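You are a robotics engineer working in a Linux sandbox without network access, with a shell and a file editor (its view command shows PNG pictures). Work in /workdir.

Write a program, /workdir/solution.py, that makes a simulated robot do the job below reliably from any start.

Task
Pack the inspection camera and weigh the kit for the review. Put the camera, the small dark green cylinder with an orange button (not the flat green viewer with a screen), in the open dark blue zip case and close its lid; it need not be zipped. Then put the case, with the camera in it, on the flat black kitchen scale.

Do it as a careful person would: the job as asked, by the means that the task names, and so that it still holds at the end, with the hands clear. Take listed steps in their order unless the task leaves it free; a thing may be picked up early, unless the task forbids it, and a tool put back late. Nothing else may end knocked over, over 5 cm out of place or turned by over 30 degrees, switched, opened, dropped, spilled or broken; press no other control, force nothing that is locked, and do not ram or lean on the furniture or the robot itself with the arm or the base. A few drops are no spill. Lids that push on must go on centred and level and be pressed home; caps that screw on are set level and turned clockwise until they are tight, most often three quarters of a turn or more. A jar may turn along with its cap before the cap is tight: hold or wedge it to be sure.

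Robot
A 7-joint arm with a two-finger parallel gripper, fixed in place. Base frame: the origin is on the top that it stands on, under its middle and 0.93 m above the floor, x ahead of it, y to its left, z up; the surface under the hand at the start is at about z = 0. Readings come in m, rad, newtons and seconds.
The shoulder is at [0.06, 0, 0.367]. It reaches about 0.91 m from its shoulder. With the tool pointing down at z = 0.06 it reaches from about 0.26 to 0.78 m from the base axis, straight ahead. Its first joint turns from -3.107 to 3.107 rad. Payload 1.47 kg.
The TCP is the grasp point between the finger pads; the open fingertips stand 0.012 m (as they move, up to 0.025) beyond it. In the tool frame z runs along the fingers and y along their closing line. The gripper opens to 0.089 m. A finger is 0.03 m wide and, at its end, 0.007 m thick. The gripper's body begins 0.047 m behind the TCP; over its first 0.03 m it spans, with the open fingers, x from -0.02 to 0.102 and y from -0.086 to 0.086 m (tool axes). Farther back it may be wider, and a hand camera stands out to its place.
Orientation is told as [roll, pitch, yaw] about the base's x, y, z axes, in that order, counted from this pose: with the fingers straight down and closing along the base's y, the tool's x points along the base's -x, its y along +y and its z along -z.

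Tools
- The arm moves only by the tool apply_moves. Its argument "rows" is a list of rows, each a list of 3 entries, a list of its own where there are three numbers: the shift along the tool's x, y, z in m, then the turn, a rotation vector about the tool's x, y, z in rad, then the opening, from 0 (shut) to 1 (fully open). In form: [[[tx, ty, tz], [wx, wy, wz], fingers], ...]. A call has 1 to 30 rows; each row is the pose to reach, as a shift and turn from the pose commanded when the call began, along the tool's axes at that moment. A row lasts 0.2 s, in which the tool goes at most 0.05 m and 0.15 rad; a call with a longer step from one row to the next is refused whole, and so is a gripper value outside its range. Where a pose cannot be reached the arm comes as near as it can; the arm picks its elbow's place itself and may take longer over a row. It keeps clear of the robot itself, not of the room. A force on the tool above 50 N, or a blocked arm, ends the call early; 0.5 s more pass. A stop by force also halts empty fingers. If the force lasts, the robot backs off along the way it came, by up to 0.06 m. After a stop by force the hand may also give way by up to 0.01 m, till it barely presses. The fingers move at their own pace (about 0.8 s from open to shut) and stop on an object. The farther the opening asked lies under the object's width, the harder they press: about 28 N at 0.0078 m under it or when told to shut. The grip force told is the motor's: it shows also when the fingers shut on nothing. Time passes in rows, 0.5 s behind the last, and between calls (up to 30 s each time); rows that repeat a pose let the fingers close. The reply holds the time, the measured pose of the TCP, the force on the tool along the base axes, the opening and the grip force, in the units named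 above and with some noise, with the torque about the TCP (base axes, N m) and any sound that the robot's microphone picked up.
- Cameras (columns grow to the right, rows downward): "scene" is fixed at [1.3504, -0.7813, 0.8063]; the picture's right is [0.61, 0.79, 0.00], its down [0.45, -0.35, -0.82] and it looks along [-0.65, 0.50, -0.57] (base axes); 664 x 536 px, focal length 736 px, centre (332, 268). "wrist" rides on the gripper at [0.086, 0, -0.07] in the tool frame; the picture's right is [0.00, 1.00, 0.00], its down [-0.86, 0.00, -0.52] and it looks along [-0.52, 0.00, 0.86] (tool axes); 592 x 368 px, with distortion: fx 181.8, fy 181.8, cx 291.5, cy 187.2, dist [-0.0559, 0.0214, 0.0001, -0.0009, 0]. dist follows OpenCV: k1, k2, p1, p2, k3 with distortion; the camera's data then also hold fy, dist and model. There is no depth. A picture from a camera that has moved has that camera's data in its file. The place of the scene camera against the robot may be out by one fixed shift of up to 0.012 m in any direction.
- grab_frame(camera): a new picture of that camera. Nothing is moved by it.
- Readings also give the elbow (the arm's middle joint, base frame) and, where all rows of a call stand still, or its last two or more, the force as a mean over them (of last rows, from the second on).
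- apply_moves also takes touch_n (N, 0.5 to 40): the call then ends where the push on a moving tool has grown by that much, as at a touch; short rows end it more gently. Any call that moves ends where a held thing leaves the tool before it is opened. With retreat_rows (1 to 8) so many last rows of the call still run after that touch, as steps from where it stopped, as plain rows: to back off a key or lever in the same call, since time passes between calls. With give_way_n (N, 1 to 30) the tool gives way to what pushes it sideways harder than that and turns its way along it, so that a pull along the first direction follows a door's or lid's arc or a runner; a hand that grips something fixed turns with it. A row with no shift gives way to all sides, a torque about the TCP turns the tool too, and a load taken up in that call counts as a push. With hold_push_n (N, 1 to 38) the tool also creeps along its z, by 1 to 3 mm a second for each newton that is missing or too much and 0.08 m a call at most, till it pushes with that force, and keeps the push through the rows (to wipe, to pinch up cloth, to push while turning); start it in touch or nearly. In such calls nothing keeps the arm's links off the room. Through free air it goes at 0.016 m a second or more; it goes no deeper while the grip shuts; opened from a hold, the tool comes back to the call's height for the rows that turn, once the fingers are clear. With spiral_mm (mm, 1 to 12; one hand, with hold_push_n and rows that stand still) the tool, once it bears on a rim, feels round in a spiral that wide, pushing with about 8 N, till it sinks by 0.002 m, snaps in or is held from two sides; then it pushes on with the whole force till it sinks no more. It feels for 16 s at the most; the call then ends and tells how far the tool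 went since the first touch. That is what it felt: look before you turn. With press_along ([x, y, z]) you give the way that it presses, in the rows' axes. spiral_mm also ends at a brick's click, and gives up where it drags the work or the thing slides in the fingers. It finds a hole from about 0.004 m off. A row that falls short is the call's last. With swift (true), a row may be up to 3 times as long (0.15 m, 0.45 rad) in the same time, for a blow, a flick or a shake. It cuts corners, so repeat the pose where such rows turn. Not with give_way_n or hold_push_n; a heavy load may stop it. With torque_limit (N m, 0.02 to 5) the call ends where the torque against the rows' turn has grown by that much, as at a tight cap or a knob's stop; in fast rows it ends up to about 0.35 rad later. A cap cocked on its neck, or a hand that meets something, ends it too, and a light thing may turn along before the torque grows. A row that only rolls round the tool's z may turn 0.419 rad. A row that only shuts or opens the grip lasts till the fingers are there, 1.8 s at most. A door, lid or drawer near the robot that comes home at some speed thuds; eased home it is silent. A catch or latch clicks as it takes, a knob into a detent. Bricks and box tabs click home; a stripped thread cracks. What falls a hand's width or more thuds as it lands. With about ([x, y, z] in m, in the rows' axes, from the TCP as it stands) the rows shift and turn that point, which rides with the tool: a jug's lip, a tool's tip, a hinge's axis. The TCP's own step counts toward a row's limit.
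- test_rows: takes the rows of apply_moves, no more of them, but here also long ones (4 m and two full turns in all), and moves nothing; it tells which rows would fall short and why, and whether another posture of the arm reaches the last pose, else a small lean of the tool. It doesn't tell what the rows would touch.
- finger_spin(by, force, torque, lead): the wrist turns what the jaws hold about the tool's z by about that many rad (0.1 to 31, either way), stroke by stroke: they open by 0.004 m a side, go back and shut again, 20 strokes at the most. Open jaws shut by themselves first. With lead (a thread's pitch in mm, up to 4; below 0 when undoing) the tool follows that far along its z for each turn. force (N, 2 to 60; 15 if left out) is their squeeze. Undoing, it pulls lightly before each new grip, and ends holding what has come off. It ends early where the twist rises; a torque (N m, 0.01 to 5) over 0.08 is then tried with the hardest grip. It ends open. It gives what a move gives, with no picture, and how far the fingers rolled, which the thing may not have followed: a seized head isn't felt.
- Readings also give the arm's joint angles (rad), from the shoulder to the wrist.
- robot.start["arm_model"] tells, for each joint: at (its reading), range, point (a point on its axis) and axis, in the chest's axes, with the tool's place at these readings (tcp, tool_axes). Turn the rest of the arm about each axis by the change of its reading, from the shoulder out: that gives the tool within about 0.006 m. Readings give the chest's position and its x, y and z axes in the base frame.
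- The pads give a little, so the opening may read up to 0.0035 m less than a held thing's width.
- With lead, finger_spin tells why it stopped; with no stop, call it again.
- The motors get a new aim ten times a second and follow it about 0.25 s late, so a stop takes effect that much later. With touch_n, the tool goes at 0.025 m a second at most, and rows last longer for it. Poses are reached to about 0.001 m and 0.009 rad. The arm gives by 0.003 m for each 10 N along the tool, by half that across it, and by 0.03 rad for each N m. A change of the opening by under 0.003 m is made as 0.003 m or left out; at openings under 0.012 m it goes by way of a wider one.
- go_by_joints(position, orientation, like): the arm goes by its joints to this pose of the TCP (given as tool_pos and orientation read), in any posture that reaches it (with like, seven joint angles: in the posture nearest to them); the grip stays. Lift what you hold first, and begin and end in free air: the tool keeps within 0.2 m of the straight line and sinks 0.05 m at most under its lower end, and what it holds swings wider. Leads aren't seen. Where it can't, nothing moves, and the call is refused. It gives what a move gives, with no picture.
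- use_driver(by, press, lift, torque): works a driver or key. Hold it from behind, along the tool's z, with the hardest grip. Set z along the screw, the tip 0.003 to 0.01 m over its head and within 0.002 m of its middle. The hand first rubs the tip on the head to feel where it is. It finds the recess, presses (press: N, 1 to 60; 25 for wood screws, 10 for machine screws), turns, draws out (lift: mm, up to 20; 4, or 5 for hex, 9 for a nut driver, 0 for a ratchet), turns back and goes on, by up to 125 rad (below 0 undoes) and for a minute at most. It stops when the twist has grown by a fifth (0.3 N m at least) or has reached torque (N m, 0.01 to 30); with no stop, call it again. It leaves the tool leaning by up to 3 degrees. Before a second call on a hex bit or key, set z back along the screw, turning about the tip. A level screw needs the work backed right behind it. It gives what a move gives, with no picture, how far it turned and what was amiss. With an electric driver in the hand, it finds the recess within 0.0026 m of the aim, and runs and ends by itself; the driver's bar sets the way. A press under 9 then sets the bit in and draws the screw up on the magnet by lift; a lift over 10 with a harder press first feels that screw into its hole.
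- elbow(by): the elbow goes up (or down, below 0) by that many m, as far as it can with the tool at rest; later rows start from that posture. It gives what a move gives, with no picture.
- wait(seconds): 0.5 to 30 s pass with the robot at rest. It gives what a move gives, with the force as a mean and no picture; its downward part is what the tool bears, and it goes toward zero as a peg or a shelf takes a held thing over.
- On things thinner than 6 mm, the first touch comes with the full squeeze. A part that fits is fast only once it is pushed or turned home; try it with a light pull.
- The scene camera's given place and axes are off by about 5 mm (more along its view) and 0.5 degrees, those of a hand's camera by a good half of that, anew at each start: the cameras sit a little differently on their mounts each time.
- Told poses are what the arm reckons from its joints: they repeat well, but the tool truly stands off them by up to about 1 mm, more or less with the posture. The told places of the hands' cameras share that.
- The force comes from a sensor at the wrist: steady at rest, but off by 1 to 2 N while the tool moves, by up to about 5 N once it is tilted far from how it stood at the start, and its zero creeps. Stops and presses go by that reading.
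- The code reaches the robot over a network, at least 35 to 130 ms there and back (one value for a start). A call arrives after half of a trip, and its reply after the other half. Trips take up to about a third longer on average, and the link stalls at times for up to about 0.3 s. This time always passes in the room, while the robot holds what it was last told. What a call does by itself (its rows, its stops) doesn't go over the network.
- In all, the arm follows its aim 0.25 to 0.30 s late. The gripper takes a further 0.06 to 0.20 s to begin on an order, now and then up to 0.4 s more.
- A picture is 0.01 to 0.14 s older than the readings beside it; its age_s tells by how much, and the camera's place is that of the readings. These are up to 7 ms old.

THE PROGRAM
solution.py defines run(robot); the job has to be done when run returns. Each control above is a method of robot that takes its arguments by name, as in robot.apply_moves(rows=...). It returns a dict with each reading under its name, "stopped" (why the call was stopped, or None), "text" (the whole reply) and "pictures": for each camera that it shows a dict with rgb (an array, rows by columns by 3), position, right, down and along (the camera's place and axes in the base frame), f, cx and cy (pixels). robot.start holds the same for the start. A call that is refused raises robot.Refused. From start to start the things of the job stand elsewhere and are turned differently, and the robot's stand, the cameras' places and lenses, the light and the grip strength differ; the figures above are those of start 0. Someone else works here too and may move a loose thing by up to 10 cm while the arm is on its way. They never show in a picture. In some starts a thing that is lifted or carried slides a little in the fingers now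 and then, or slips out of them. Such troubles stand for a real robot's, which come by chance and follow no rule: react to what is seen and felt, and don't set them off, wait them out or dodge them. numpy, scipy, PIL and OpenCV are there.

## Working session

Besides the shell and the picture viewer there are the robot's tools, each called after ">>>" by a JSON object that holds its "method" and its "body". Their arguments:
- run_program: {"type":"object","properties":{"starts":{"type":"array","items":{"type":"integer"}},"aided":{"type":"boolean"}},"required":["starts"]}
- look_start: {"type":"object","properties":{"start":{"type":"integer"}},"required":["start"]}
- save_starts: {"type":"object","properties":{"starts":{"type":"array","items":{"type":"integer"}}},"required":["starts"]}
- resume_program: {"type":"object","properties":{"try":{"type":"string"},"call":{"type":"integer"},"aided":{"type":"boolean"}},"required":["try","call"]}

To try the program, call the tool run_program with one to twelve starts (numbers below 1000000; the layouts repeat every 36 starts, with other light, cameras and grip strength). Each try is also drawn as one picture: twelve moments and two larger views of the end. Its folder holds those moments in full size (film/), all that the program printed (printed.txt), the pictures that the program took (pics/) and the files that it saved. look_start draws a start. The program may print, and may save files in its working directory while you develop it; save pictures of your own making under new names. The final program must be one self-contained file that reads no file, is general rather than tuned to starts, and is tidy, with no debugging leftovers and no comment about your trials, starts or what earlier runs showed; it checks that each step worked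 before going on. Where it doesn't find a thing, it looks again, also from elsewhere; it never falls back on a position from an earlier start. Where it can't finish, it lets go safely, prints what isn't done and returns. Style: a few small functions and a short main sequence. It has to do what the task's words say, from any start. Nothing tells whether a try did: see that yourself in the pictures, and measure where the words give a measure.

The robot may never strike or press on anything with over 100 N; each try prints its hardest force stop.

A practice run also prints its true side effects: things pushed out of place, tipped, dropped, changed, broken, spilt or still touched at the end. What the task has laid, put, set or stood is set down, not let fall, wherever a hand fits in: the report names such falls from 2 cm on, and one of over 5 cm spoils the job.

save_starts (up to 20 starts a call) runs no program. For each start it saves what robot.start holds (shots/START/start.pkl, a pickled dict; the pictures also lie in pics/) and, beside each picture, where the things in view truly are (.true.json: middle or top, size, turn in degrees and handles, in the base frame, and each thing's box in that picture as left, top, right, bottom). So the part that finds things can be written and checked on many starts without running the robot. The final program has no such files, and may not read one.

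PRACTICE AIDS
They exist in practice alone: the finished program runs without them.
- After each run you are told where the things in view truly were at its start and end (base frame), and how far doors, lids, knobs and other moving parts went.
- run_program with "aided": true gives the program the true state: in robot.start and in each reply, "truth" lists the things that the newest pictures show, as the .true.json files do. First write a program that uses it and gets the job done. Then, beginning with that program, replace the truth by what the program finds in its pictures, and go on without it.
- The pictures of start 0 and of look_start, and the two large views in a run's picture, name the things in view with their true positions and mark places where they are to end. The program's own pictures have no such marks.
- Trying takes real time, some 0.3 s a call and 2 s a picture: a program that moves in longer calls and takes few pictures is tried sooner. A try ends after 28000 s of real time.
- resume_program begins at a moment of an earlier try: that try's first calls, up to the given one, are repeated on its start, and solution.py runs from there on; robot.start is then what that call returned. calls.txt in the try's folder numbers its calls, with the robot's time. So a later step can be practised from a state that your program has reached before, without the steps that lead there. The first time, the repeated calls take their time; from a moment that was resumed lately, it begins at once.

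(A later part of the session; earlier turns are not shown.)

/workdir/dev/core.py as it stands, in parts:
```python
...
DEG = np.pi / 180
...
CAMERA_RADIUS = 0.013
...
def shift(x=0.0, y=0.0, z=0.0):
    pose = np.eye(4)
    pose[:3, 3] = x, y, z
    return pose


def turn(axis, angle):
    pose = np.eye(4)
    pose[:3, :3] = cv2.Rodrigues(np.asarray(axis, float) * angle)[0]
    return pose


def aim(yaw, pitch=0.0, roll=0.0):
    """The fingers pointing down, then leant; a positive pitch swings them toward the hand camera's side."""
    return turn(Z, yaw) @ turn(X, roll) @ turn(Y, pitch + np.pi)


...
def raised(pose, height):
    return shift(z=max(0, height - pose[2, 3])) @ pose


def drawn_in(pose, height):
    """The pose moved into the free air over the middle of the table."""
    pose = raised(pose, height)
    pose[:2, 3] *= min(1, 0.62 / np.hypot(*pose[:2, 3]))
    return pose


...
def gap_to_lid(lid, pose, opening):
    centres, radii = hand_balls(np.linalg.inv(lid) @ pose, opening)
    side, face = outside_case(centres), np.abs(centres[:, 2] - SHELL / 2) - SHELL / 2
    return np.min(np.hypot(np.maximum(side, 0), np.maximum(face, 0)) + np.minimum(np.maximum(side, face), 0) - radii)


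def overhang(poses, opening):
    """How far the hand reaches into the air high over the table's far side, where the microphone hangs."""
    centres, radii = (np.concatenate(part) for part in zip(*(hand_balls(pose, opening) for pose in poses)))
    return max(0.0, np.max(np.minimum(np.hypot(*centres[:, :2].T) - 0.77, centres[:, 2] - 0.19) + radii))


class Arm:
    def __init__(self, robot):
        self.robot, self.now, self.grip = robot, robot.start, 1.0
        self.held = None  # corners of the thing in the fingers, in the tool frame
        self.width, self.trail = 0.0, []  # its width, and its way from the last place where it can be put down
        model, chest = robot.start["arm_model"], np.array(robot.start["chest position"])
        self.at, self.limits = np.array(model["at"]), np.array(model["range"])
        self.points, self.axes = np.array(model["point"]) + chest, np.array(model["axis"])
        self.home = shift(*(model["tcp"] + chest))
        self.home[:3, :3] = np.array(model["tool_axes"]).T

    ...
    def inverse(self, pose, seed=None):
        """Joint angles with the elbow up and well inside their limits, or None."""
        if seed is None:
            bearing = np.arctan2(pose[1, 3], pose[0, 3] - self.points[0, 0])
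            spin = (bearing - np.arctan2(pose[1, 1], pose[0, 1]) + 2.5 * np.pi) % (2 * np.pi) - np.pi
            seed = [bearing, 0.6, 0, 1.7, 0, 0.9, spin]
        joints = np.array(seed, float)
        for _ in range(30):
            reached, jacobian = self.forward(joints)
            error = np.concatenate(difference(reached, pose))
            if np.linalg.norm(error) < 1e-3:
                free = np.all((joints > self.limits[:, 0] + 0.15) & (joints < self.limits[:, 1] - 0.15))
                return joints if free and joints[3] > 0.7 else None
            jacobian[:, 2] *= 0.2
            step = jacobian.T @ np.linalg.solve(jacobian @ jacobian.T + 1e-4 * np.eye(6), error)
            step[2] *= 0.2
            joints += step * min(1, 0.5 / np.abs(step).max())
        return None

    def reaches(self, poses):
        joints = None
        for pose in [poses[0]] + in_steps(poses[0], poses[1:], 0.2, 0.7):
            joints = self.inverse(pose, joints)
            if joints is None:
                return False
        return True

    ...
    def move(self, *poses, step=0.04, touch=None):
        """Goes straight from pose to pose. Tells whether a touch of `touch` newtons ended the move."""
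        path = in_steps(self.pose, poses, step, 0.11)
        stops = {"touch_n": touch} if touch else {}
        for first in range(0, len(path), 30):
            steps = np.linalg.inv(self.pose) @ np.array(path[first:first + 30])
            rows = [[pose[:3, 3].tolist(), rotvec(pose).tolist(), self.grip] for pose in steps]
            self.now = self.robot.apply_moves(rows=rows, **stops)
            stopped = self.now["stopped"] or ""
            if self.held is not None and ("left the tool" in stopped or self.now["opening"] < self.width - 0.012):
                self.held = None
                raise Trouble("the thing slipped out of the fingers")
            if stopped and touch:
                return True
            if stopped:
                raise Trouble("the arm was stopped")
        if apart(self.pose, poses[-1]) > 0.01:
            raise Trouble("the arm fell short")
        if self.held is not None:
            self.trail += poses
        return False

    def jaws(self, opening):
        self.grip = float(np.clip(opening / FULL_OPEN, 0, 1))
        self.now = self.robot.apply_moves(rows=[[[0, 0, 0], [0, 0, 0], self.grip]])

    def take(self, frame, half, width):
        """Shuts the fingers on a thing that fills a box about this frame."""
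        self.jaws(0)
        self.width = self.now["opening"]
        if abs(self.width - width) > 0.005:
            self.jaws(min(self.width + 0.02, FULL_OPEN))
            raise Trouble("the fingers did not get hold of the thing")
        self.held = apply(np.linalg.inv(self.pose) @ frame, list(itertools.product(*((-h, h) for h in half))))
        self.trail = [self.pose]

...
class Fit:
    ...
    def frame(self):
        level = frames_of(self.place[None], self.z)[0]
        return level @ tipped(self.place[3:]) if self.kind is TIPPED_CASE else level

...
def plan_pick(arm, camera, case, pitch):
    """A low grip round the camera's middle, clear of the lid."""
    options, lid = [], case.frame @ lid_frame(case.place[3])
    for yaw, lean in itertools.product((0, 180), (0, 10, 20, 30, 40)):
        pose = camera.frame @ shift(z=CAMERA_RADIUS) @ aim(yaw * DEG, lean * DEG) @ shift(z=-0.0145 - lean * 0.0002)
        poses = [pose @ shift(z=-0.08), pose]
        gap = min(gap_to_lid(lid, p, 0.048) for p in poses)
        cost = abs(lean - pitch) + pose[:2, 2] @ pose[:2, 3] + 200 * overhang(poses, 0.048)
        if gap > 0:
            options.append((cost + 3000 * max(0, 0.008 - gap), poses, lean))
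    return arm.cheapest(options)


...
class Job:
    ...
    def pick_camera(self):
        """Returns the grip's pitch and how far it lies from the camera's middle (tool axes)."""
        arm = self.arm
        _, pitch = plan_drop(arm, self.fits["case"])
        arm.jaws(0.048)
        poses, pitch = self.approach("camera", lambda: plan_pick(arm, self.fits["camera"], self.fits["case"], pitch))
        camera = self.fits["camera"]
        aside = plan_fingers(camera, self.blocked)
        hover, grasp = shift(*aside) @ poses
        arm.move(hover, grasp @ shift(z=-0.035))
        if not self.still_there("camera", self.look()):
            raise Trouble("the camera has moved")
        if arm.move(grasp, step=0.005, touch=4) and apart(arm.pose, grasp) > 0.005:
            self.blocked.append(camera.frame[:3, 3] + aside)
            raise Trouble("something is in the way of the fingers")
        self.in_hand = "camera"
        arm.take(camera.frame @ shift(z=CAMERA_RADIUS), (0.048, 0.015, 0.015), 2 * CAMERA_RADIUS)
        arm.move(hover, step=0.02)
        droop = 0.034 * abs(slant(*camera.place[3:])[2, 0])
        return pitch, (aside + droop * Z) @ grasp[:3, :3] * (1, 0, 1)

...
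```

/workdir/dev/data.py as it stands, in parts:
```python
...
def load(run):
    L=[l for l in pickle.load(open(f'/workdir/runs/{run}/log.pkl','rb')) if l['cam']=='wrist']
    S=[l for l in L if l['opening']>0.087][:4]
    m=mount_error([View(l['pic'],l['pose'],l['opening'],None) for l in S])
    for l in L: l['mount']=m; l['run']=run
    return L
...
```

View /workdir/runs/032_start244/film.png

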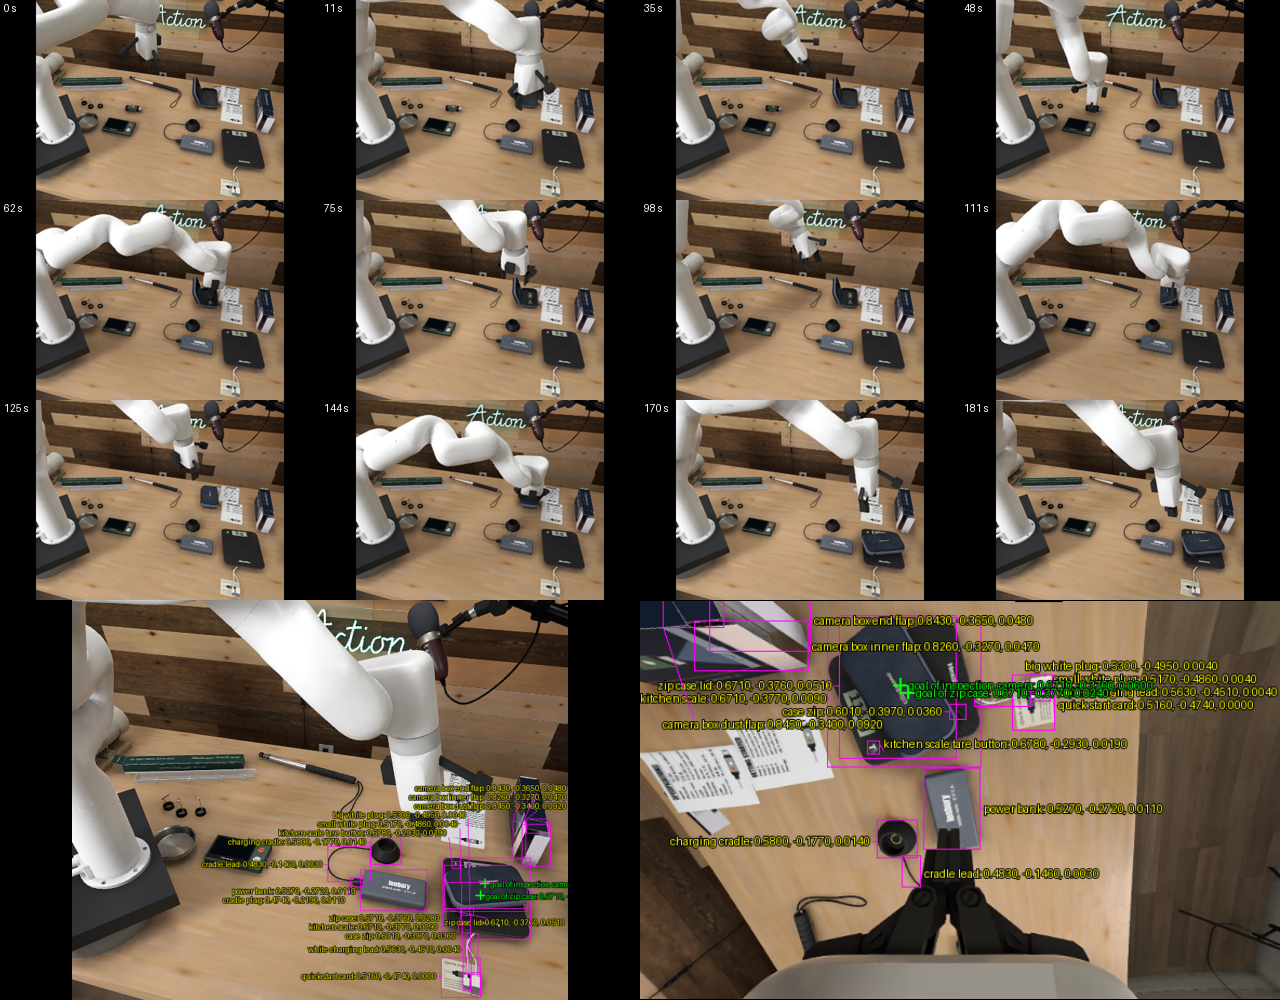

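View /workdir/runs/032_start247/film.png

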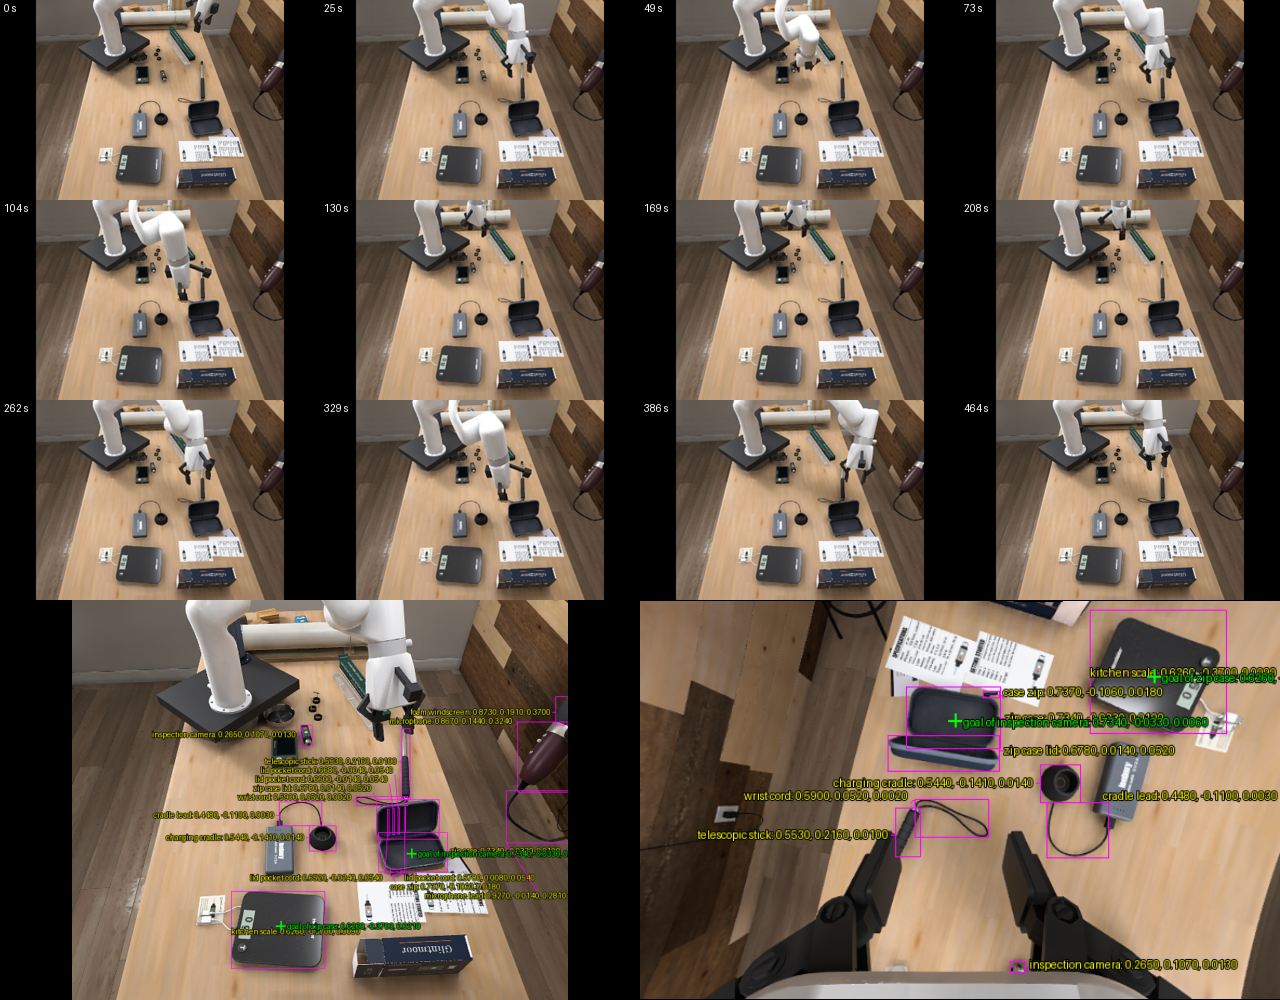

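```bash
cd /workdir; head -70 runs/032_start244/calls.txt | tr '\n' ';'; echo; ls runs/032_start244/pics/*wrist.png | tr '\n' ' '; echo; cat dev/wrap.py dev/mk.sh dev/drop.py dev/mkd.sh
```

```text
1 0.8 s apply_moves;2 1.8 s apply_moves;3 4.1 s go_by_joints;4 5.1 s apply_moves;5 5.1 s grab_frame;6 6.1 s apply_moves;7 11.2 s go_by_joints;8 12.4 s apply_moves;9 12.4 s grab_frame;10 13.7 s apply_moves;11 17.0 s go_by_joints;12 18.0 s apply_moves;13 18.0 s grab_frame;14 19.0 s apply_moves;15 22.5 s go_by_joints;16 23.5 s apply_moves;17 23.5 s grab_frame;18 35.2 s apply_moves;19 36.2 s apply_moves;20 41.6 s go_by_joints;21 42.8 s apply_moves;22 42.9 s grab_frame;23 44.1 s apply_moves;24 44.1 s grab_frame;25 46.5 s apply_moves;26 47.7 s apply_moves;27 49.1 s apply_moves;28 50.1 s apply_moves;29 53.9 s apply_moves;30 55.1 s apply_moves;31 56.5 s apply_moves;32 57.3 s apply_moves;33 57.4 s grab_frame;34 58.3 s apply_moves;35 62.2 s apply_moves;36 63.8 s apply_moves;37 65.3 s apply_moves;38 66.9 s apply_moves;39 69.3 s apply_moves;40 71.3 s apply_moves;41 72.5 s go_by_joints;42 73.7 s apply_moves;43 73.7 s grab_frame;44 75.1 s apply_moves;45 77.9 s go_by_joints;46 79.1 s apply_moves;47 79.1 s grab_frame;48 80.5 s apply_moves;49 82.4 s go_by_joints;50 83.6 s apply_moves;51 83.6 s grab_frame;52 84.8 s apply_moves;53 87.8 s go_by_joints;54 89.2 s apply_moves;55 89.3 s grab_frame;56 98.3 s apply_moves;57 100.9 s go_by_joints;58 102.3 s apply_moves;59 102.4 s grab_frame;60 104.3 s apply_moves;61 111.4 s apply_moves;62 112.8 s apply_moves;63 115.8 s apply_moves;64 116.9 s apply_moves;65 118.5 s apply_moves;66 120.5 s apply_moves;67 123.0 s go_by_joints;68 124.2 s apply_moves;69 124.2 s grab_frame;70 125.5 s apply_moves;
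runs/032_start244/pics/000_wrist.png runs/032_start244/pics/006_wrist.png runs/032_start244/pics/011_wrist.png runs/032_start244/pics/016_wrist.png runs/032_start244/pics/021_wrist.png runs/032_start244/pics/028_wrist.png runs/032_start244/pics/030_wrist.png runs/032_start244/pics/041_wrist.png runs/032_start244/pics/053_wrist.png runs/032_start244/pics/058_wrist.png runs/032_start244/pics/063_wrist.png runs/032_start244/pics/068_wrist.png runs/032_start244/pics/073_wrist.png runs/032_start244/pics/086_wrist.png runs/032_start244/pics/091_wrist.png runs/032_start244/pics/096_wrist.png runs/032_start244/pics/101_wrist.png runs/032_start244/pics/103_wrist.png runs/032_start244/pics/105_wrist.png runs/032_start244/pics/107_wrist.png runs/032_start244/pics/109_wrist.png runs/032_start244/pics/112_wrist.png runs/032_start244/pics/114_wrist.png runs/032_start244/pics/116_wrist.png runs/032_start244/pics/126_wrist.png runs/032_start244/pics/131_wrist.png 


# ---- development wrapper ----
import pickle, io, contextlib, traceback, time as _time
_LOG=[]; _T={}
class _R:
    def __init__(s, robot): s.r, s.start, s.Refused, s.job = robot, robot.start, robot.Refused, None
    def __getattr__(s, name):
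        def call(**k):
            out = getattr(s.r, name)(**k)
            import inspect
            tag = '/'.join(f.function for f in inspect.stack(0)[1:8][::-1] if f.function not in ('run','_run','work','<lambda>','snap','look','call','<listcomp>','_exec','main','<module>'))
            if name == 'grab_frame':
                for x in out.get('truth') or []: _T[x['name']] = x
                a = s.job.arm
                _LOG.append(dict(tag=tag, pic=out['pictures'][k['camera']], cam=k['camera'], truth=out.get('truth'), known=dict(_T), pose=a.pose, opening=a.now['opening'], held=a.held))
                print(f'  PIC {len(_LOG)-1}', tag, [(x['name'][-6:], x['centre'], x.get('yaw', x.get('now'))) for x in out.get('truth') or [] if x['name'] in ('inspection camera','zip case','zip case lid','kitchen scale')])
            else:
                r = out
                print(f"{r['time']:.1f}", tag, r['tool_pos'], np.round(r['orientation'],2), 'F', r['wrist_force'], 'open', r['opening'], 'q', np.round(r['joint angles'], 1), (r['stopped'] or '').replace('the force on the tool changed by as much as was asked','TOUCH')[:70], [l[:80] for l in r['text'].split('\n') if 'heard' in l] or '')
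            return out
        return call
_init, _note, _cheap, _fit, _search = Job.__init__, Job.note, Arm.cheapest, Fit.__init__, search
def _i(s, robot): _init(s, robot); robot.job = s
def _d(f): return f"{f.kind.model.__name__[:-6]} {np.round(f.place[:2],4)} {np.round(f.place[2:]/DEG,1)} z{f.z} c={f.contrast:.2f} col={f.colour:.2f} seen={f.seen:.2f}"
def _n(s, fit): fit = _note(s, fit); print('  NOTE', _d(fit)); return fit
_FITS=[]
def _f(s, *a, **k):
    _fit(s, *a, **k); _FITS.append(s)
    if sys._getframe(1).f_code.co_name != 'search': print('  FIT', _d(s))
def search(views, kind, *a, **k):
    _FITS.clear(); t=_time.process_time(); r = _search(views, kind, *a, **k)
    rest = [f for f in _FITS if not r or np.hypot(*(f.place-r.place)[:2])>0.03]
    print('  SEARCH', kind.model.__name__, r and _d(r), '| next', rest and _d(max(rest,key=lambda f:f.score)), f'{_time.process_time()-t:.1f}s'); return r
def _c(s, options):
    r = _cheap(s, options); o=[x for x in options if x[1] is r[0]][0]
    print('  PLAN', sys._getframe(1).f_code.co_name, 'cost %.2f best %.2f'%(o[0], min(x[0] for x in options)), 'tilt', round(np.degrees(np.arccos(min(1,-r[0][0][2,2])))), [np.round(x[:2,3],3).tolist()+[round(np.degrees(np.arctan2(x[1,0],x[0,0])))] if isinstance(x,np.ndarray) else ''.join('0' if y is None else '1' for y in x) if isinstance(x,list) else x for x in r[1:]]); return r
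import sys
Job.__init__, Job.note, Arm.cheapest, Fit.__init__ = _i, _n, _c, _f
_run = run
def run(robot):
    buf = io.StringIO(); R=_R(robot)
    with contextlib.redirect_stdout(buf):
        try: _run(R); print('mount', np.round(R.job.mount*1000,1))
        except Exception: print('CRASH', traceback.format_exc())
    open('full.txt', 'w').write(buf.getvalue()); pickle.dump(_LOG, open('log.pkl','wb'))
    print('\n'.join(l for l in buf.getvalue().split('\n') if l[:1].isupper()))
_sag=sag
def sag(*a):
    r=_sag(*a); print('  SAG',round(r*1000)); return r
#!/bin/bash
cd /workdir; cat dev/core.py dev/wrap.py > solution.py; python3 -c "import ast;ast.parse(open('solution.py').read())"

# ---- drop test ----
class _Done(Exception): pass
def _stop(s, *a): raise _Done
_run0 = _run
def _run(R):
    if STOP: setattr(Job, STOP, _stop)
    j = Job(R); a = j.arm; a.grip = 0.0
    p = a.pose.copy(); p[:len(PRE), 3] = PRE
    a.move(p); a.jaws(a.now['opening'] + 0.006); R.wait(seconds=1); a.move(raised(a.pose, 0.135))
    R.start = {**R.start, **a.now}
    try: _run0(R)
    except _Done: print('STOPPED at', STOP)
#!/bin/bash
cd /workdir; (cat dev/core.py dev/wrap.py dev/drop.py; echo "PRE=($1); STOP='${2-close_lid}'") > solution.py
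```

```bash
cd /workdir; python3 - <<'E'
import cv2,numpy as np,glob
def L(p,box=None,s=1):
    a=cv2.imread(p); a=(255*(a/255.)**0.7).astype(np.uint8)
    return a
ps=['runs/032_start244/pics/%03d_wrist.png'%k for k in (30,41,53,63,68,73)]
t=[L(p) for p in ps]
q=sorted(glob.glob('runs/032_start247/pics/*wrist.png'))
print(q[:14])
t+=[L(q[k]) for k in (5,6,7)]
cv2.imwrite('dev/a.png',np.vstack([np.hstack(t[i:i+3]) for i in (0,3,6)]))
E
```

```text
['runs/032_start247/pics/000_wrist.png', 'runs/032_start247/pics/006_wrist.png', 'runs/032_start247/pics/011_wrist.png', 'runs/032_start247/pics/016_wrist.png', 'runs/032_start247/pics/021_wrist.png', 'runs/032_start247/pics/028_wrist.png', 'runs/032_start247/pics/030_wrist.png', 'runs/032_start247/pics/040_wrist.png', 'runs/032_start247/pics/045_wrist.png', 'runs/032_start247/pics/050_wrist.png', 'runs/032_start247/pics/055_wrist.png', 'runs/032_start247/pics/066_wrist.png', 'runs/032_start247/pics/071_wrist.png', 'runs/032_start247/pics/076_wrist.png']
```

View /workdir/dev/a.png

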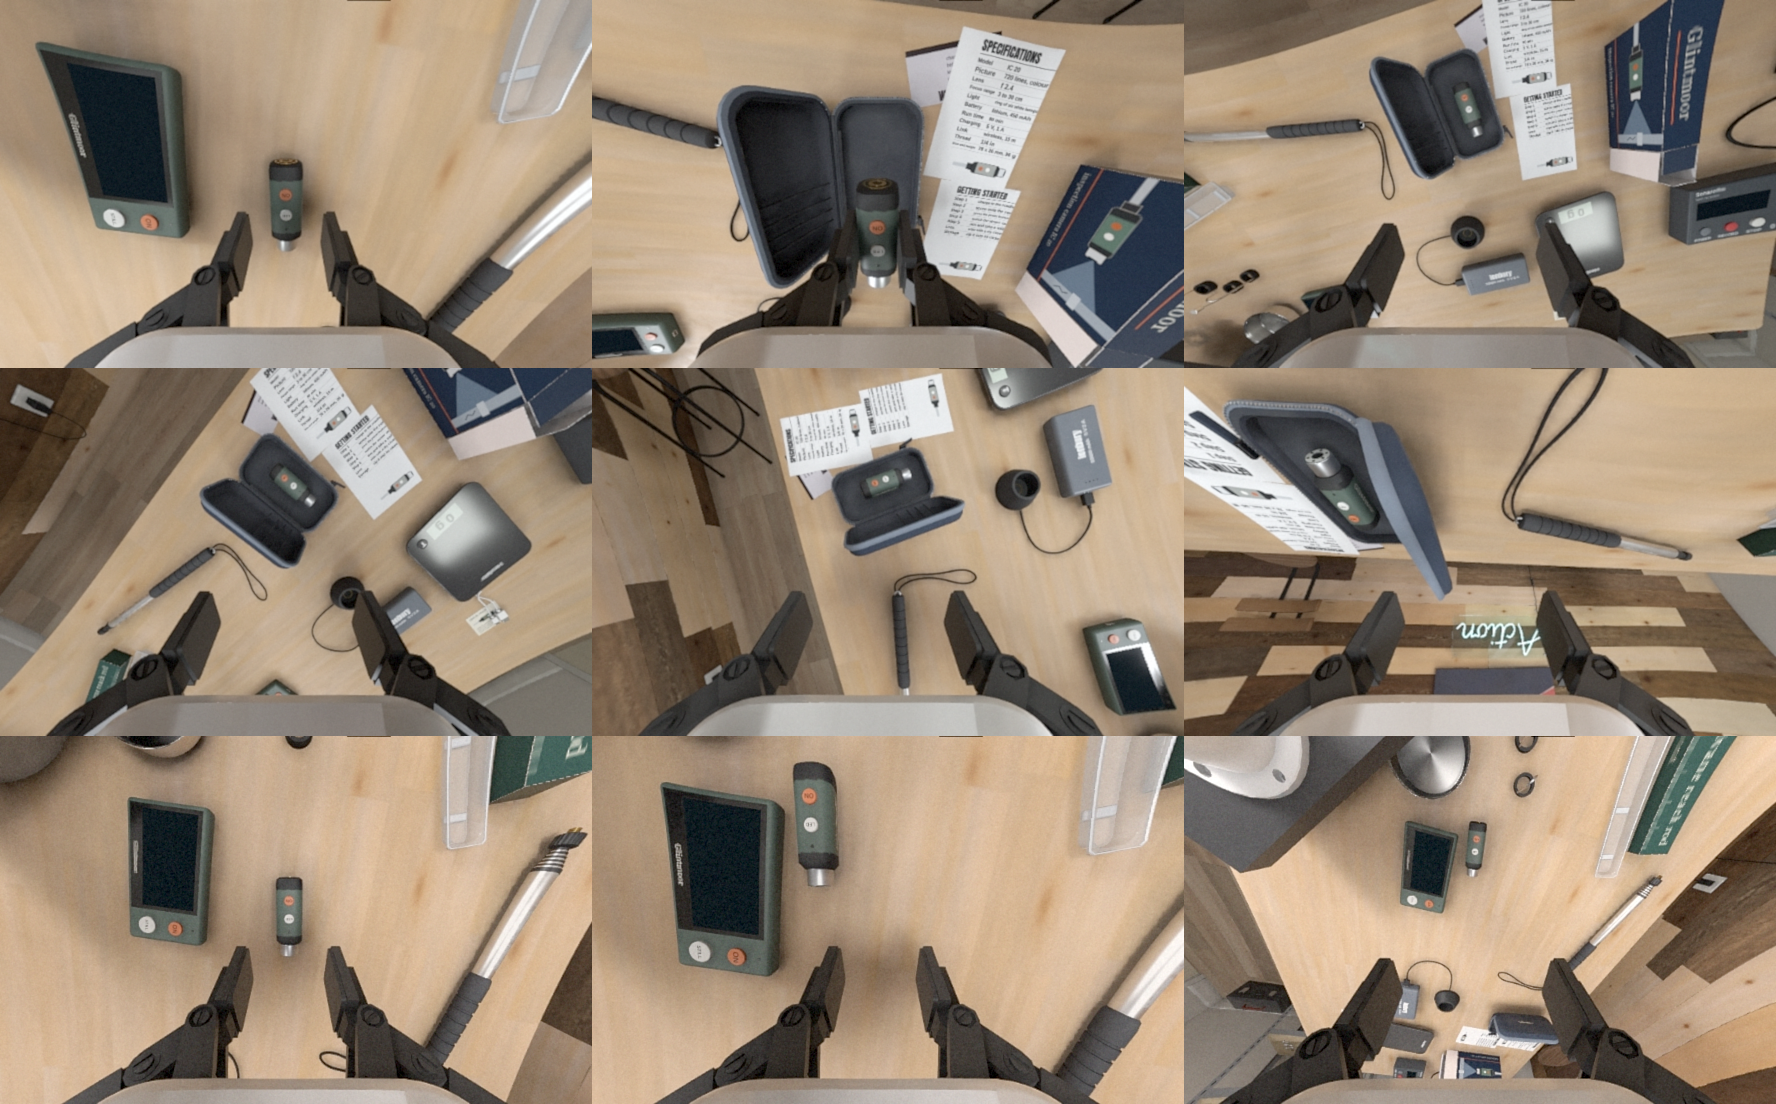

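```bash
cd /workdir; head -60 runs/032_start247/calls.txt | tr '\n' ';'; echo; cp solution.py dev/core_v6.py; cat > dev/probe.py <<'E'
import numpy as np
def run(robot):
    s = robot.start
    print(s['text'])
    def show():
        r = robot.grab_frame(camera='wrist')
        for x in r.get('truth') or []:
            if 'camera' in x['name'] and 'box' not in x['name'] and 'viewer' not in x['name']:
                print({k: v for k, v in x.items() if k not in ('box',)})
    show()
E
cp dev/probe.py solution.py
```

```text
1 0.8 s apply_moves;2 1.9 s apply_moves;3 4.1 s go_by_joints;4 6.0 s apply_moves;5 6.1 s grab_frame;6 7.2 s apply_moves;7 12.9 s go_by_joints;8 14.2 s apply_moves;9 14.3 s grab_frame;10 15.6 s apply_moves;11 19.0 s go_by_joints;12 20.1 s apply_moves;13 20.2 s grab_frame;14 21.4 s apply_moves;15 25.0 s go_by_joints;16 26.1 s apply_moves;17 26.2 s grab_frame;18 35.7 s apply_moves;19 36.8 s apply_moves;20 42.3 s go_by_joints;21 43.6 s apply_moves;22 43.7 s grab_frame;23 45.1 s apply_moves;24 45.2 s grab_frame;25 46.8 s apply_moves;26 48.5 s apply_moves;27 49.4 s apply_moves;28 50.7 s apply_moves;29 52.0 s apply_moves;30 53.6 s go_by_joints;31 54.9 s apply_moves;32 55.1 s grab_frame;33 56.2 s apply_moves;34 61.1 s go_by_joints;35 62.4 s apply_moves;36 62.5 s grab_frame;37 63.8 s apply_moves;38 67.3 s go_by_joints;39 68.4 s apply_moves;40 68.6 s grab_frame;41 69.8 s apply_moves;42 73.3 s go_by_joints;43 74.4 s apply_moves;44 74.5 s grab_frame;45 84.7 s apply_moves;46 86.0 s apply_moves;47 87.5 s apply_moves;48 88.4 s apply_moves;49 89.7 s apply_moves;50 90.8 s apply_moves;51 92.6 s go_by_joints;52 93.7 s apply_moves;53 93.8 s grab_frame;54 94.9 s apply_moves;55 98.2 s go_by_joints;56 99.3 s apply_moves;57 99.4 s grab_frame;58 100.5 s apply_moves;59 104.3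 s go_by_joints;60 105.4 s apply_moves;
```

>>> {"method": "resume_program", "body": {"try": "032_start244", "call": 35, "aided": true}}

```text
start 244: the program ran to its end; ended at 62 s after 1 calls; force stops 0; side effects: cam light was changed; cam light is still touched; picture: runs/033_start244/film.png
truly, at the start (base frame, m): inspection camera middle [0.395, 0.058, 0.013], turned -37.0 degrees; zip case middle [0.77, -0.068, 0.01], turned -40.0 degrees; zip case lid middle [0.713, -0.021, 0.052], turned to 115.0 degrees (shut 0.0, open 178.0); kitchen scale middle [0.671, -0.377, 0.009], turned 140.0 degrees; camera light button middle [0.395, 0.058, 0.026], slid to -0.0 (shut 0.0, open 0.002); camera power button middle [0.382, 0.068, 0.026], slid to -0.0 (shut 0.0, open 0.002); viewer power button middle [0.335, -0.041, 0.019], slid to -0.0 (shut 0.0, open 0.002); viewer still button middle [0.315, -0.061, 0.019], slid to -0.0 (shut 0.0, open 0.002); cradle lead middle [0.483, -0.146, 0.003]; wrist cord middle [0.625, 0.017, 0.002]; camera viewer middle [0.29, -0.014, 0.009], turned -50.0 degrees; telescopic stick middle [0.588, 0.181, 0.01], turned 147.0 degrees; stick tip section middle [0.565, 0.215, 0.01], slid to 0.0 (shut 0.0, open 0.218); charging cradle middle [0.58, -0.177, 0.014], turned -45.0 degrees; cradle plug middle [0.474, -0.219, 0.011], turned 135.0 degrees; hook tip middle [0.262, 0.17, 0.03], turned -76.0 degrees
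truly, at the end (base frame, m): inspection camera middle [0.769, -0.075, 0.016], turned -91.0 degrees; zip case middle [0.77, -0.068, 0.01], turned -40.0 degrees; zip case lid middle [0.713, -0.021, 0.052], turned to 115.0 degrees (shut 0.0, open 178.0); kitchen scale middle [0.671, -0.377, 0.009], turned 140.0 degrees; camera power button middle [0.779, -0.061, 0.029], slid to -0.0 (shut 0.0, open 0.002); lid pocket cord middle [0.714, -0.027, 0.054]; lid pocket cord middle [0.704, -0.039, 0.054]; case zip middle [0.772, -0.141, 0.018], slid to 0.0 (shut 0.104, open 0.0); lid pocket cord middle [0.695, -0.049, 0.054]; lid pocket cord middle [0.687, -0.059, 0.054]; warranty card middle [0.89, -0.037, 0.0], turned -28.0 degrees; specification leaflet middle [0.893, -0.095, 0.001], its own corners [[0.807, -0.101, 0.0], [0.816, -0.112, 0.001], [0.924, -0.023, 0.001], [0.915, -0.012, 0.001]], 57% lying open; user guide leaflet middle [0.802, -0.203, 0.001], its own corners [[0.716, -0.213, 0.0], [0.726, -0.223, 0.001], [0.83, -0.129, 0.001], [0.82, -0.119, 0.0]], 57% lying open; wrist cord middle [0.625, 0.017, 0.002]; charging cradle middle [0.58, -0.177, 0.014], turned -45.0 degrees; kitchen scale tare button middle [0.678, -0.293, 0.019], slid to -0.0 (shut 0.0, open 0.002)
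truly, parts that move: zip case lid turns from 0 (shut) to 178 (open) degrees: 115 at the start, 115 to 115 on the way, 115 at the end; camera light button slides from 0 (shut) to 2 (open) mm: -0 at the start, -0 to 0.3 on the way, 0.3 at the end; camera power button slides from 0 (shut) to 2 (open) mm: -0 at the start, -0 to -0 on the way, -0 at the end; viewer power button slides from 0 (shut) to 2 (open) mm: -0 at the start, -0 to -0 on the way, -0 at the end; viewer still button slides from 0 (shut) to 2 (open) mm: -0 at the start, -0 to -0 on the way, -0 at the end; stick tip section slides from 0 (shut) to 218 (open) mm: 0 at the start, 0 to 0 on the way, 0 at the end; kitchen scale tare button slides from 0 (shut) to 2 (open) mm: -0 at the start, -0 to -0 on the way, -0 at the end; case zip slides from 104 (shut) to 0 (open) mm: 0 at the start, 0 to 0 on the way, 0 at the end
time: 62.2
tool_pos: [0.771, -0.0736, 0.0561]
orientation: [-0.004, 0.175, -2.257]
wrist_force: [-0.1, -0.3, 1.5]
moment: [0.04, 0.0, -0.01]
opening: 0.0
grasp_force: 17.1
joint angles: [-0.04, 1.208, -0.195, 0.972, 0.419, 0.916, -1.236]
elbow: [0.352, -0.0223, 0.4229]
joints allow a turn about the tool's z of: [4.363, -2.094]
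chest position: [-0.0, 0.0, 0.3668]
chest axes: [[1.0, 0.0, 0.0], [0.0, 1.0, 0.0], [0.0, 0.0, 1.0]]
heard: click
stopped in row 16: the held thing left the tool; the commanded pose is now the measured one
{'name': 'inspection camera', 'centre': [0.769, -0.075, 0.016], 'size': [0.026, 0.026, 0.078], 'yaw': -115.0, 'tilt': 90, 'foot_top_z': [0.003, 0.029], 'handles': [[0.772, -0.07, 0.016]]}
{'name': 'camera power button', 'centre': [0.779, -0.061, 0.029], 'handles': [[0.779, -0.061, 0.031]], 'moves': 'slides', 'axis': [0.0, 0.0, -1.0], 'now': -0.0, 'shut_open': [0.0, 0.002]}
```

```bash
cd /workdir; cp dev/core.py solution.py; ls shots | head -50 | tr '\n' ' '; cat > dev/t30.py <<'E'
import sys,pickle,glob; sys.path.insert(0,'dev')
from core import *
import core
d=sorted(glob.glob('shots/*/start.pkl'))[0]
class R: start=pickle.load(open(d,'rb'))
arm=Arm(R)
print(np.round(arm.limits,2)); print(np.round(arm.points,3))
def ik(pose):
    lim=arm.limits.copy(); arm.limits=lim+[-9,9]; j=arm.inverse(pose); arm.limits=lim; return None if j is None else np.round(j,2)
for r in (0.24,0.26,0.286,0.31):
  for z in (0.027,0.107,0.135,0.2):
    print(r,z,[ik(shift(r*np.cos(.38),r*np.sin(.38),z)@aim(.38,p*DEG)) for p in (0,15)])
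E
python3 dev/t30.py
```

```text
0 1 10 11 12 13 14 15 16 17 18 19 2 20 21 22 23 24 25 26 27 28 29 3 30 31 32 33 34 35 4 5 6 7 8 9 [[-3.05  3.05]
 [-2.02  2.06]
 [-3.05  3.05]
 [-0.05  3.16]
 [-3.05  3.05]
 [-1.66  3.11]
 [-3.05  3.05]]
[[ 0.06   0.     0.367]
 [ 0.06   0.     0.367]
 [ 0.041 -0.     0.66 ]
 [ 0.085 -0.028  0.663]
 [ 0.367 -0.203  0.547]
 [ 0.367 -0.203  0.547]
 [ 0.432 -0.242  0.45 ]]
0.24 0.027 [array([ 0.5 ,  0.36,  0.  ,  3.13, -0.  , -0.35, -3.02]), array([ 0.51,  0.29,  0.02,  2.95,  0.21,  0.16, -3.2 ])]
0.24 0.107 [array([ 0.5 , -0.41,  0.  ,  3.24, -0.  ,  0.31, -3.02]), array([ 0.48, -0.2 ,  0.  ,  3.02,  0.05,  0.59, -3.08])]
0.24 0.135 [array([ 0.5 , -0.66,  0.  ,  3.24, -0.  ,  0.56, -3.02]), array([ 0.48, -0.36,  0.  ,  3.01,  0.04,  0.74, -3.07])]
0.24 0.2 [array([ 0.5 , -1.01,  0.  ,  3.15, -0.  ,  1.  , -3.02]), array([ 0.47, -0.62, -0.  ,  2.94,  0.03,  1.08, -3.06])]
0.26 0.027 [array([ 0.49,  0.35,  0.  ,  3.07, -0.  , -0.28, -3.03]), array([ 0.49,  0.3 ,  0.01,  2.89,  0.14,  0.21, -3.16])]
0.26 0.107 [array([ 0.49, -0.31,  0.  ,  3.17, -0.  ,  0.28, -3.03]), array([ 0.47, -0.14,  0.  ,  2.95,  0.04,  0.59, -3.09])]
0.26 0.135 [array([ 0.49, -0.52,  0.  ,  3.17, -0.  ,  0.49, -3.03]), array([ 0.47, -0.27,  0.  ,  2.95,  0.03,  0.73, -3.08])]
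0.26 0.2 [array([ 0.49, -0.86,  0.  ,  3.1 , -0.  ,  0.9 , -3.03]), array([ 0.47, -0.52,  0.  ,  2.89,  0.03,  1.04, -3.07])]
0.286 0.027 [array([ 0.48,  0.35,  0.  ,  3.  , -0.  , -0.21, -3.04]), array([ 0.47,  0.33,  0.  ,  2.81,  0.09,  0.26, -3.13])]
0.286 0.107 [array([ 0.48, -0.2 ,  0.  ,  3.09, -0.  ,  0.26, -3.04]), array([ 0.46, -0.06,  0.  ,  2.86,  0.04,  0.6 , -3.09])]
0.286 0.135 [array([ 0.48, -0.39,  0.  ,  3.09, -0.  ,  0.44, -3.04]), array([ 0.46, -0.18,  0.  ,  2.86,  0.03,  0.72, -3.09])]
0.286 0.2 [array([ 0.48, -0.69,  0.  ,  3.02, -0.  ,  0.81, -3.04]), array([ 0.46, -0.41,  0.  ,  2.8 ,  0.02,  1.01, -3.08])]
0.31 0.027 [array([ 0.47,  0.35,  0.  ,  2.93, -0.  , -0.14, -3.05]), array([ 0.46,  0.36,  0.  ,  2.74,  0.07,  0.31, -3.12])]
0.31 0.107 [array([ 0.47, -0.13,  0.  ,  3.01, -0.  ,  0.26, -3.05]), array([ 0.46,  0.01,  0.  ,  2.78,  0.03,  0.61, -3.1 ])]
0.31 0.135 [array([ 0.47, -0.28,  0.  ,  3.01, -0.  ,  0.42, -3.05]), array([ 0.45, -0.1 ,  0.  ,  2.78,  0.03,  0.73, -3.09])]
0.31 0.2 [array([ 0.47, -0.56,  0.  ,  2.95, -0.  ,  0.76, -3.05]), array([ 0.45, -0.31,  0.  ,  2.73,  0.02,  0.99, -3.08])]
```

```bash
cd /workdir; cat > dev/t30.py <<'E'
import sys,pickle,glob; sys.path.insert(0,'dev')
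from core import *
import core
class R: start=pickle.load(open('shots/31/start.pkl','rb'))
arm=Arm(R)
def ik(pose,seed=None):
    lim=arm.limits.copy(); arm.limits=lim+[-9,9]; j=arm.inverse(pose,seed); arm.limits=lim; return None if j is None else np.round(j,2)
fr=shift(.265,.107)@turn(Z,-37*DEG)
for yaw,lean in itertools.product((0,180),(0,10,20,30,40)):
    pose = fr @ shift(z=CAMERA_RADIUS) @ aim(yaw * DEG, lean * DEG) @ shift(z=-0.0145 - lean * 0.0002)
    h=pose@shift(z=-0.08)
    print(yaw,lean,[ik(p) for p in (drawn_in(h,.2),h,pose)], arm.reaches([drawn_in(h,.2),h,pose]))
E
python3 dev/t30.py; python3 - <<'E'
import json,glob
for s in (0,20,31):
    t=json.load(open(glob.glob(f'/workdir/shots/{s}/pics/*scene.true.json')[0]))
    t=t if isinstance(t,list) else t.get('things',t)
    print(s,[(x['name'],x.get('centre'),x.get('size')) for x in t if x.get('centre') and x['centre'][0]<0.45 and x.get('size')])
E
```

```text
0 0 [array([ 0.48, -0.69, -0.  ,  3.02, -0.  ,  0.81, -2.02]), array([ 0.48, -0.21, -0.  ,  3.09,  0.  ,  0.27, -2.02]), array([ 0.48,  0.34,  0.  ,  3.  , -0.  , -0.2 , -2.02])] False
0 10 [array([ 0.31, -0.54,  0.  ,  2.92,  0.19,  0.88, -2.32]), array([ 0.36, -0.14,  0.01,  2.97,  0.37,  0.43, -2.47]), array([ 0.48,  0.32,  0.11,  2.83,  1.2 ,  0.14, -3.11])] False
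0 20 [array([ 0.16, -0.36,  0.  ,  2.78,  0.3 ,  0.99, -2.54]), array([ 0.2 , -0.01,  0.01,  2.82,  0.47,  0.61, -2.71]), array([ 0.36,  0.33,  0.03,  2.78,  0.94,  0.36, -3.04])] False
0 30 [array([ 0.03, -0.18,  0.01,  2.64,  0.36,  1.13, -2.69]), array([ 0.07,  0.15,  0.01,  2.66,  0.48,  0.8 , -2.84]), array([ 0.2 ,  0.39,  0.02,  2.68,  0.77,  0.56, -3.03])] False
0 40 [array([-0.06,  0.01,  0.01,  2.48,  0.38,  1.28, -2.78]), array([-0.04,  0.33,  0.01,  2.48,  0.46,  0.98, -2.91]), array([ 0.09,  0.49,  0.02,  2.56,  0.67,  0.77, -3.04])] False
180 0 [array([ 0.48, -0.69, -0.  ,  3.02,  0.  ,  0.81,  1.13]), array([ 0.48, -0.21, -0.  ,  3.09,  0.  ,  0.27,  1.13]), array([ 0.48,  0.34,  0.  ,  3.  , -0.  , -0.2 ,  1.13])] False
180 10 [array([ 0.68, -0.79, -0.  ,  3.08, -0.23,  0.82,  1.48]), array([ 0.52, -0.24, -0.  ,  3.11, -0.69,  0.25,  1.83]), array([ 0.66,  0.37, -0.27,  2.73, -2.11,  0.07,  3.17])] False
180 20 [array([ 0.91, -0.79, -0.  ,  3.09, -0.46,  0.89,  1.86]), array([ 0.73, -0.21, -0.01,  3.07, -1.06,  0.4 ,  2.38]), array([ 0.62,  0.31, -0.06,  2.82, -1.92,  0.33,  3.12])] False
180 30 [array([ 1.16, -0.68,  0.  ,  3.05, -0.62,  1.  ,  2.21]), array([ 1.02, -0.1 , -0.01,  3.01, -1.12,  0.59,  2.71]), array([ 0.83,  0.33, -0.05,  2.83, -1.76,  0.51,  3.19])] False
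180 40 [array([ 1.38, -0.49,  0.  ,  2.97, -0.69,  1.12,  2.48]), array([ 1.28,  0.08, -0.01,  2.91, -1.07,  0.76,  2.93]), array([ 1.04,  0.41, -0.04,  2.8 , -1.58,  0.68,  3.25])] False
0 [('inspection camera', [0.395, 0.058, 0.013], [0.026, 0.026, 0.078]), ('camera viewer', [0.29, -0.014, 0.009], [0.018, 0.078, 0.136])]
20 [('inspection camera', [0.36, 0.093, 0.013], [0.026, 0.026, 0.078]), ('cradle plug', [0.438, -0.183, 0.011], [0.008, 0.015, 0.02])]
31 [('inspection camera', [0.36, 0.093, 0.013], [0.026, 0.026, 0.078]), ('camera viewer', [0.255, 0.021, 0.009], [0.018, 0.078, 0.136])]
```

```bash
cd /workdir; cat dev/ed.py; python3 - <<'E'
s=open('dev/core.py').read()
def rep(a,b):
    global s
    assert s.count(a)==1,(s.count(a),a)
    s=s.replace(a,b)
rep('''def drawn_in(pose, height):
    """The pose moved into the free air over the middle of the table."""
    pose = raised(pose, height)
    pose[:2, 3] *= min(1, 0.62 / np.hypot(*pose[:2, 3]))
    return pose
''','''def drawn_in(pose, height, farthest=0.62):
    """The pose moved into the free air over the middle of the table."""
    pose, radius = raised(pose, height), np.hypot(*pose[:2, 3])
    pose[:2, 3] *= np.clip(radius, 0.33, farthest) / radius
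    return pose
''')
rep('''        self.at, self.limits = np.array(model["at"]), np.array(model["range"])
''','''        self.at = np.array(model["at"])
        self.limits = np.array(model["range"]) + (0.15, -0.15)
        self.limits[3] = 0.7, model["range"][3][1] - 0.04  # the elbow: never straight, but it may fold far
''')
rep('''                free = np.all((joints > self.limits[:, 0] + 0.15) & (joints < self.limits[:, 1] - 0.15))
                return joints if free and joints[3] > 0.7 else None
''','''                return joints if np.all((joints > self.limits[:, 0]) & (joints < self.limits[:, 1])) else None
''')
rep('''"left the tool" in stopped or self.now["opening"] < self.width - 0.012''','''"left the tool" in stopped or self.now["grasp_force"] < 4''')
rep('''        """Shuts the fingers on a thing that fills a box about this frame."""
        self.jaws(0)
''','''        """Grips a thing that fills a box about this frame: fully, yet so that emptied fingers can't snap shut."""
        self.jaws(width - 0.009)
''')
rep('''    for yaw, lean in itertools.product((0, 180), (0, 10, 20, 30, 40)):
        pose = camera.frame @ shift(z=CAMERA_RADIUS) @ aim(yaw * DEG, lean * DEG) @ shift(z=-0.0145 - lean * 0.0002)
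        poses = [pose @ shift(z=-0.08), pose]
        gap = min(gap_to_lid(lid, p, 0.048) for p in poses)
        cost = abs(lean - pitch) + pose[:2, 2] @ pose[:2, 3] + 200 * overhang(poses, 0.048)
''','''    for yaw, lean, roll in itertools.product((0, 180), (0, 10, 20, 30, 40), (0, -10, 10)):
        pose = (camera.frame @ shift(z=CAMERA_RADIUS) @ aim(yaw * DEG, lean * DEG, roll * DEG)
                @ shift(z=-0.0145 - lean * 0.0002 - abs(roll) * 0.0004))
        poses = [drawn_in(pose @ shift(z=-0.08), 0, np.inf), pose @ shift(z=-0.035), pose]
        gap = min(gap_to_lid(lid, p, 0.048) for p in poses)
        cost = abs(lean - pitch) + 3 * abs(roll) + pose[:2, 2] @ pose[:2, 3] + 200 * overhang(poses, 0.048)
''')
rep('''        hover, grasp = shift(*aside) @ poses
        arm.move(hover, grasp @ shift(z=-0.035))
''','''        hover, close, grasp = shift(*aside) @ poses
        arm.move(hover, close)
''')
rep('''        arm.move(hover, step=0.02)
        droop''','''        arm.move(close, hover, step=0.02)
        droop''')
open('dev/core.py','w').write(s)
E
cat > dev/t31.py <<'E'
import sys,pickle,glob; sys.path.insert(0,'dev')
from core import *
from types import SimpleNamespace as N
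class R: start=pickle.load(open('shots/31/start.pkl','rb'))
arm=Arm(R)
case=N(frame=shift(.734,-.033)@turn(Z,-130*DEG),place=[.734,-.033,-130*DEG,115*DEG])
for x in np.arange(0.2,0.47,0.03):
    row=''
    for y in np.arange(-0.04,0.23,0.03):
        bad=0;roll=0;mx=0
        for yaw in range(0,180,20):
            cam=N(frame=shift(x,y)@turn(Z,yaw*DEG))
            try:
                poses,lean=plan_pick(arm,cam,case,10)
                roll+=abs(poses[-1][2,1])>0.05; mx=max(mx,lean)
            except Trouble: bad+=1
        row+=f' {bad}/{roll}/{mx:2d}'
    print(f'{x:.2f}',row)
E
time python3 dev/t31.py
```

```text
s=open('/workdir/dev/core.py').read()
def rep(a,b,n=1):
    global s
    assert s.count(a)==n,(a,s.count(a)); s=s.replace(a,b)
def between(a,b,new):
    global s
    i=s.index(a); j=s.index(b,i); s=s[:i]+new+s[j:]
def save(): open('/workdir/dev/core.py','w').write(s)
0.20  0/9/10 0/9/20 0/9/20 0/9/10 0/9/10 0/9/10 0/9/10 0/0/10 0/0/10 0/0/10
0.23  0/9/10 0/9/10 0/9/10 0/9/10 0/9/10 0/8/10 0/0/ 0 0/0/10 0/0/10 0/0/10
0.26  0/7/10 0/9/10 0/9/10 0/9/10 0/0/ 0 0/0/10 0/0/10 0/0/10 0/0/10 0/0/10
0.29  0/0/10 0/0/10 0/0/10 0/0/10 0/0/10 0/0/10 0/0/10 0/0/10 0/0/10 0/0/10
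0.32  0/0/10 0/0/10 0/0/10 0/0/10 0/0/10 0/0/10 0/0/10 0/0/10 0/0/10 0/0/10
0.35  0/0/10 0/0/10 0/0/10 0/0/10 0/0/10 0/0/10 0/0/10 0/0/10 0/0/10 0/0/10
0.38  0/0/10 0/0/10 0/0/10 0/0/10 0/0/10 0/0/10 0/0/10 0/0/10 0/0/10 0/0/10
0.41  0/0/10 0/0/10 0/0/10 0/0/10 0/0/10 0/0/10 0/0/10 0/0/10 0/0/10 0/0/10
0.44  0/0/10 0/0/10 0/0/10 0/0/10 0/0/10 0/0/10 0/0/10 0/0/10 0/0/10 0/0/10
real	0m15.420s
user	0m15.434s
sys	0m0.059s
```

```bash
cd /workdir; sed -i "s/'open', r\['opening'\], 'q'/'open', r['opening'], 'G', r['grasp_force'], 'q'/; s/np.round(r\['joint angles'\], 1)/np.round(r['joint angles'], 2)/" dev/wrap.py; bash dev/mk.sh
```

```text
(no output)
```

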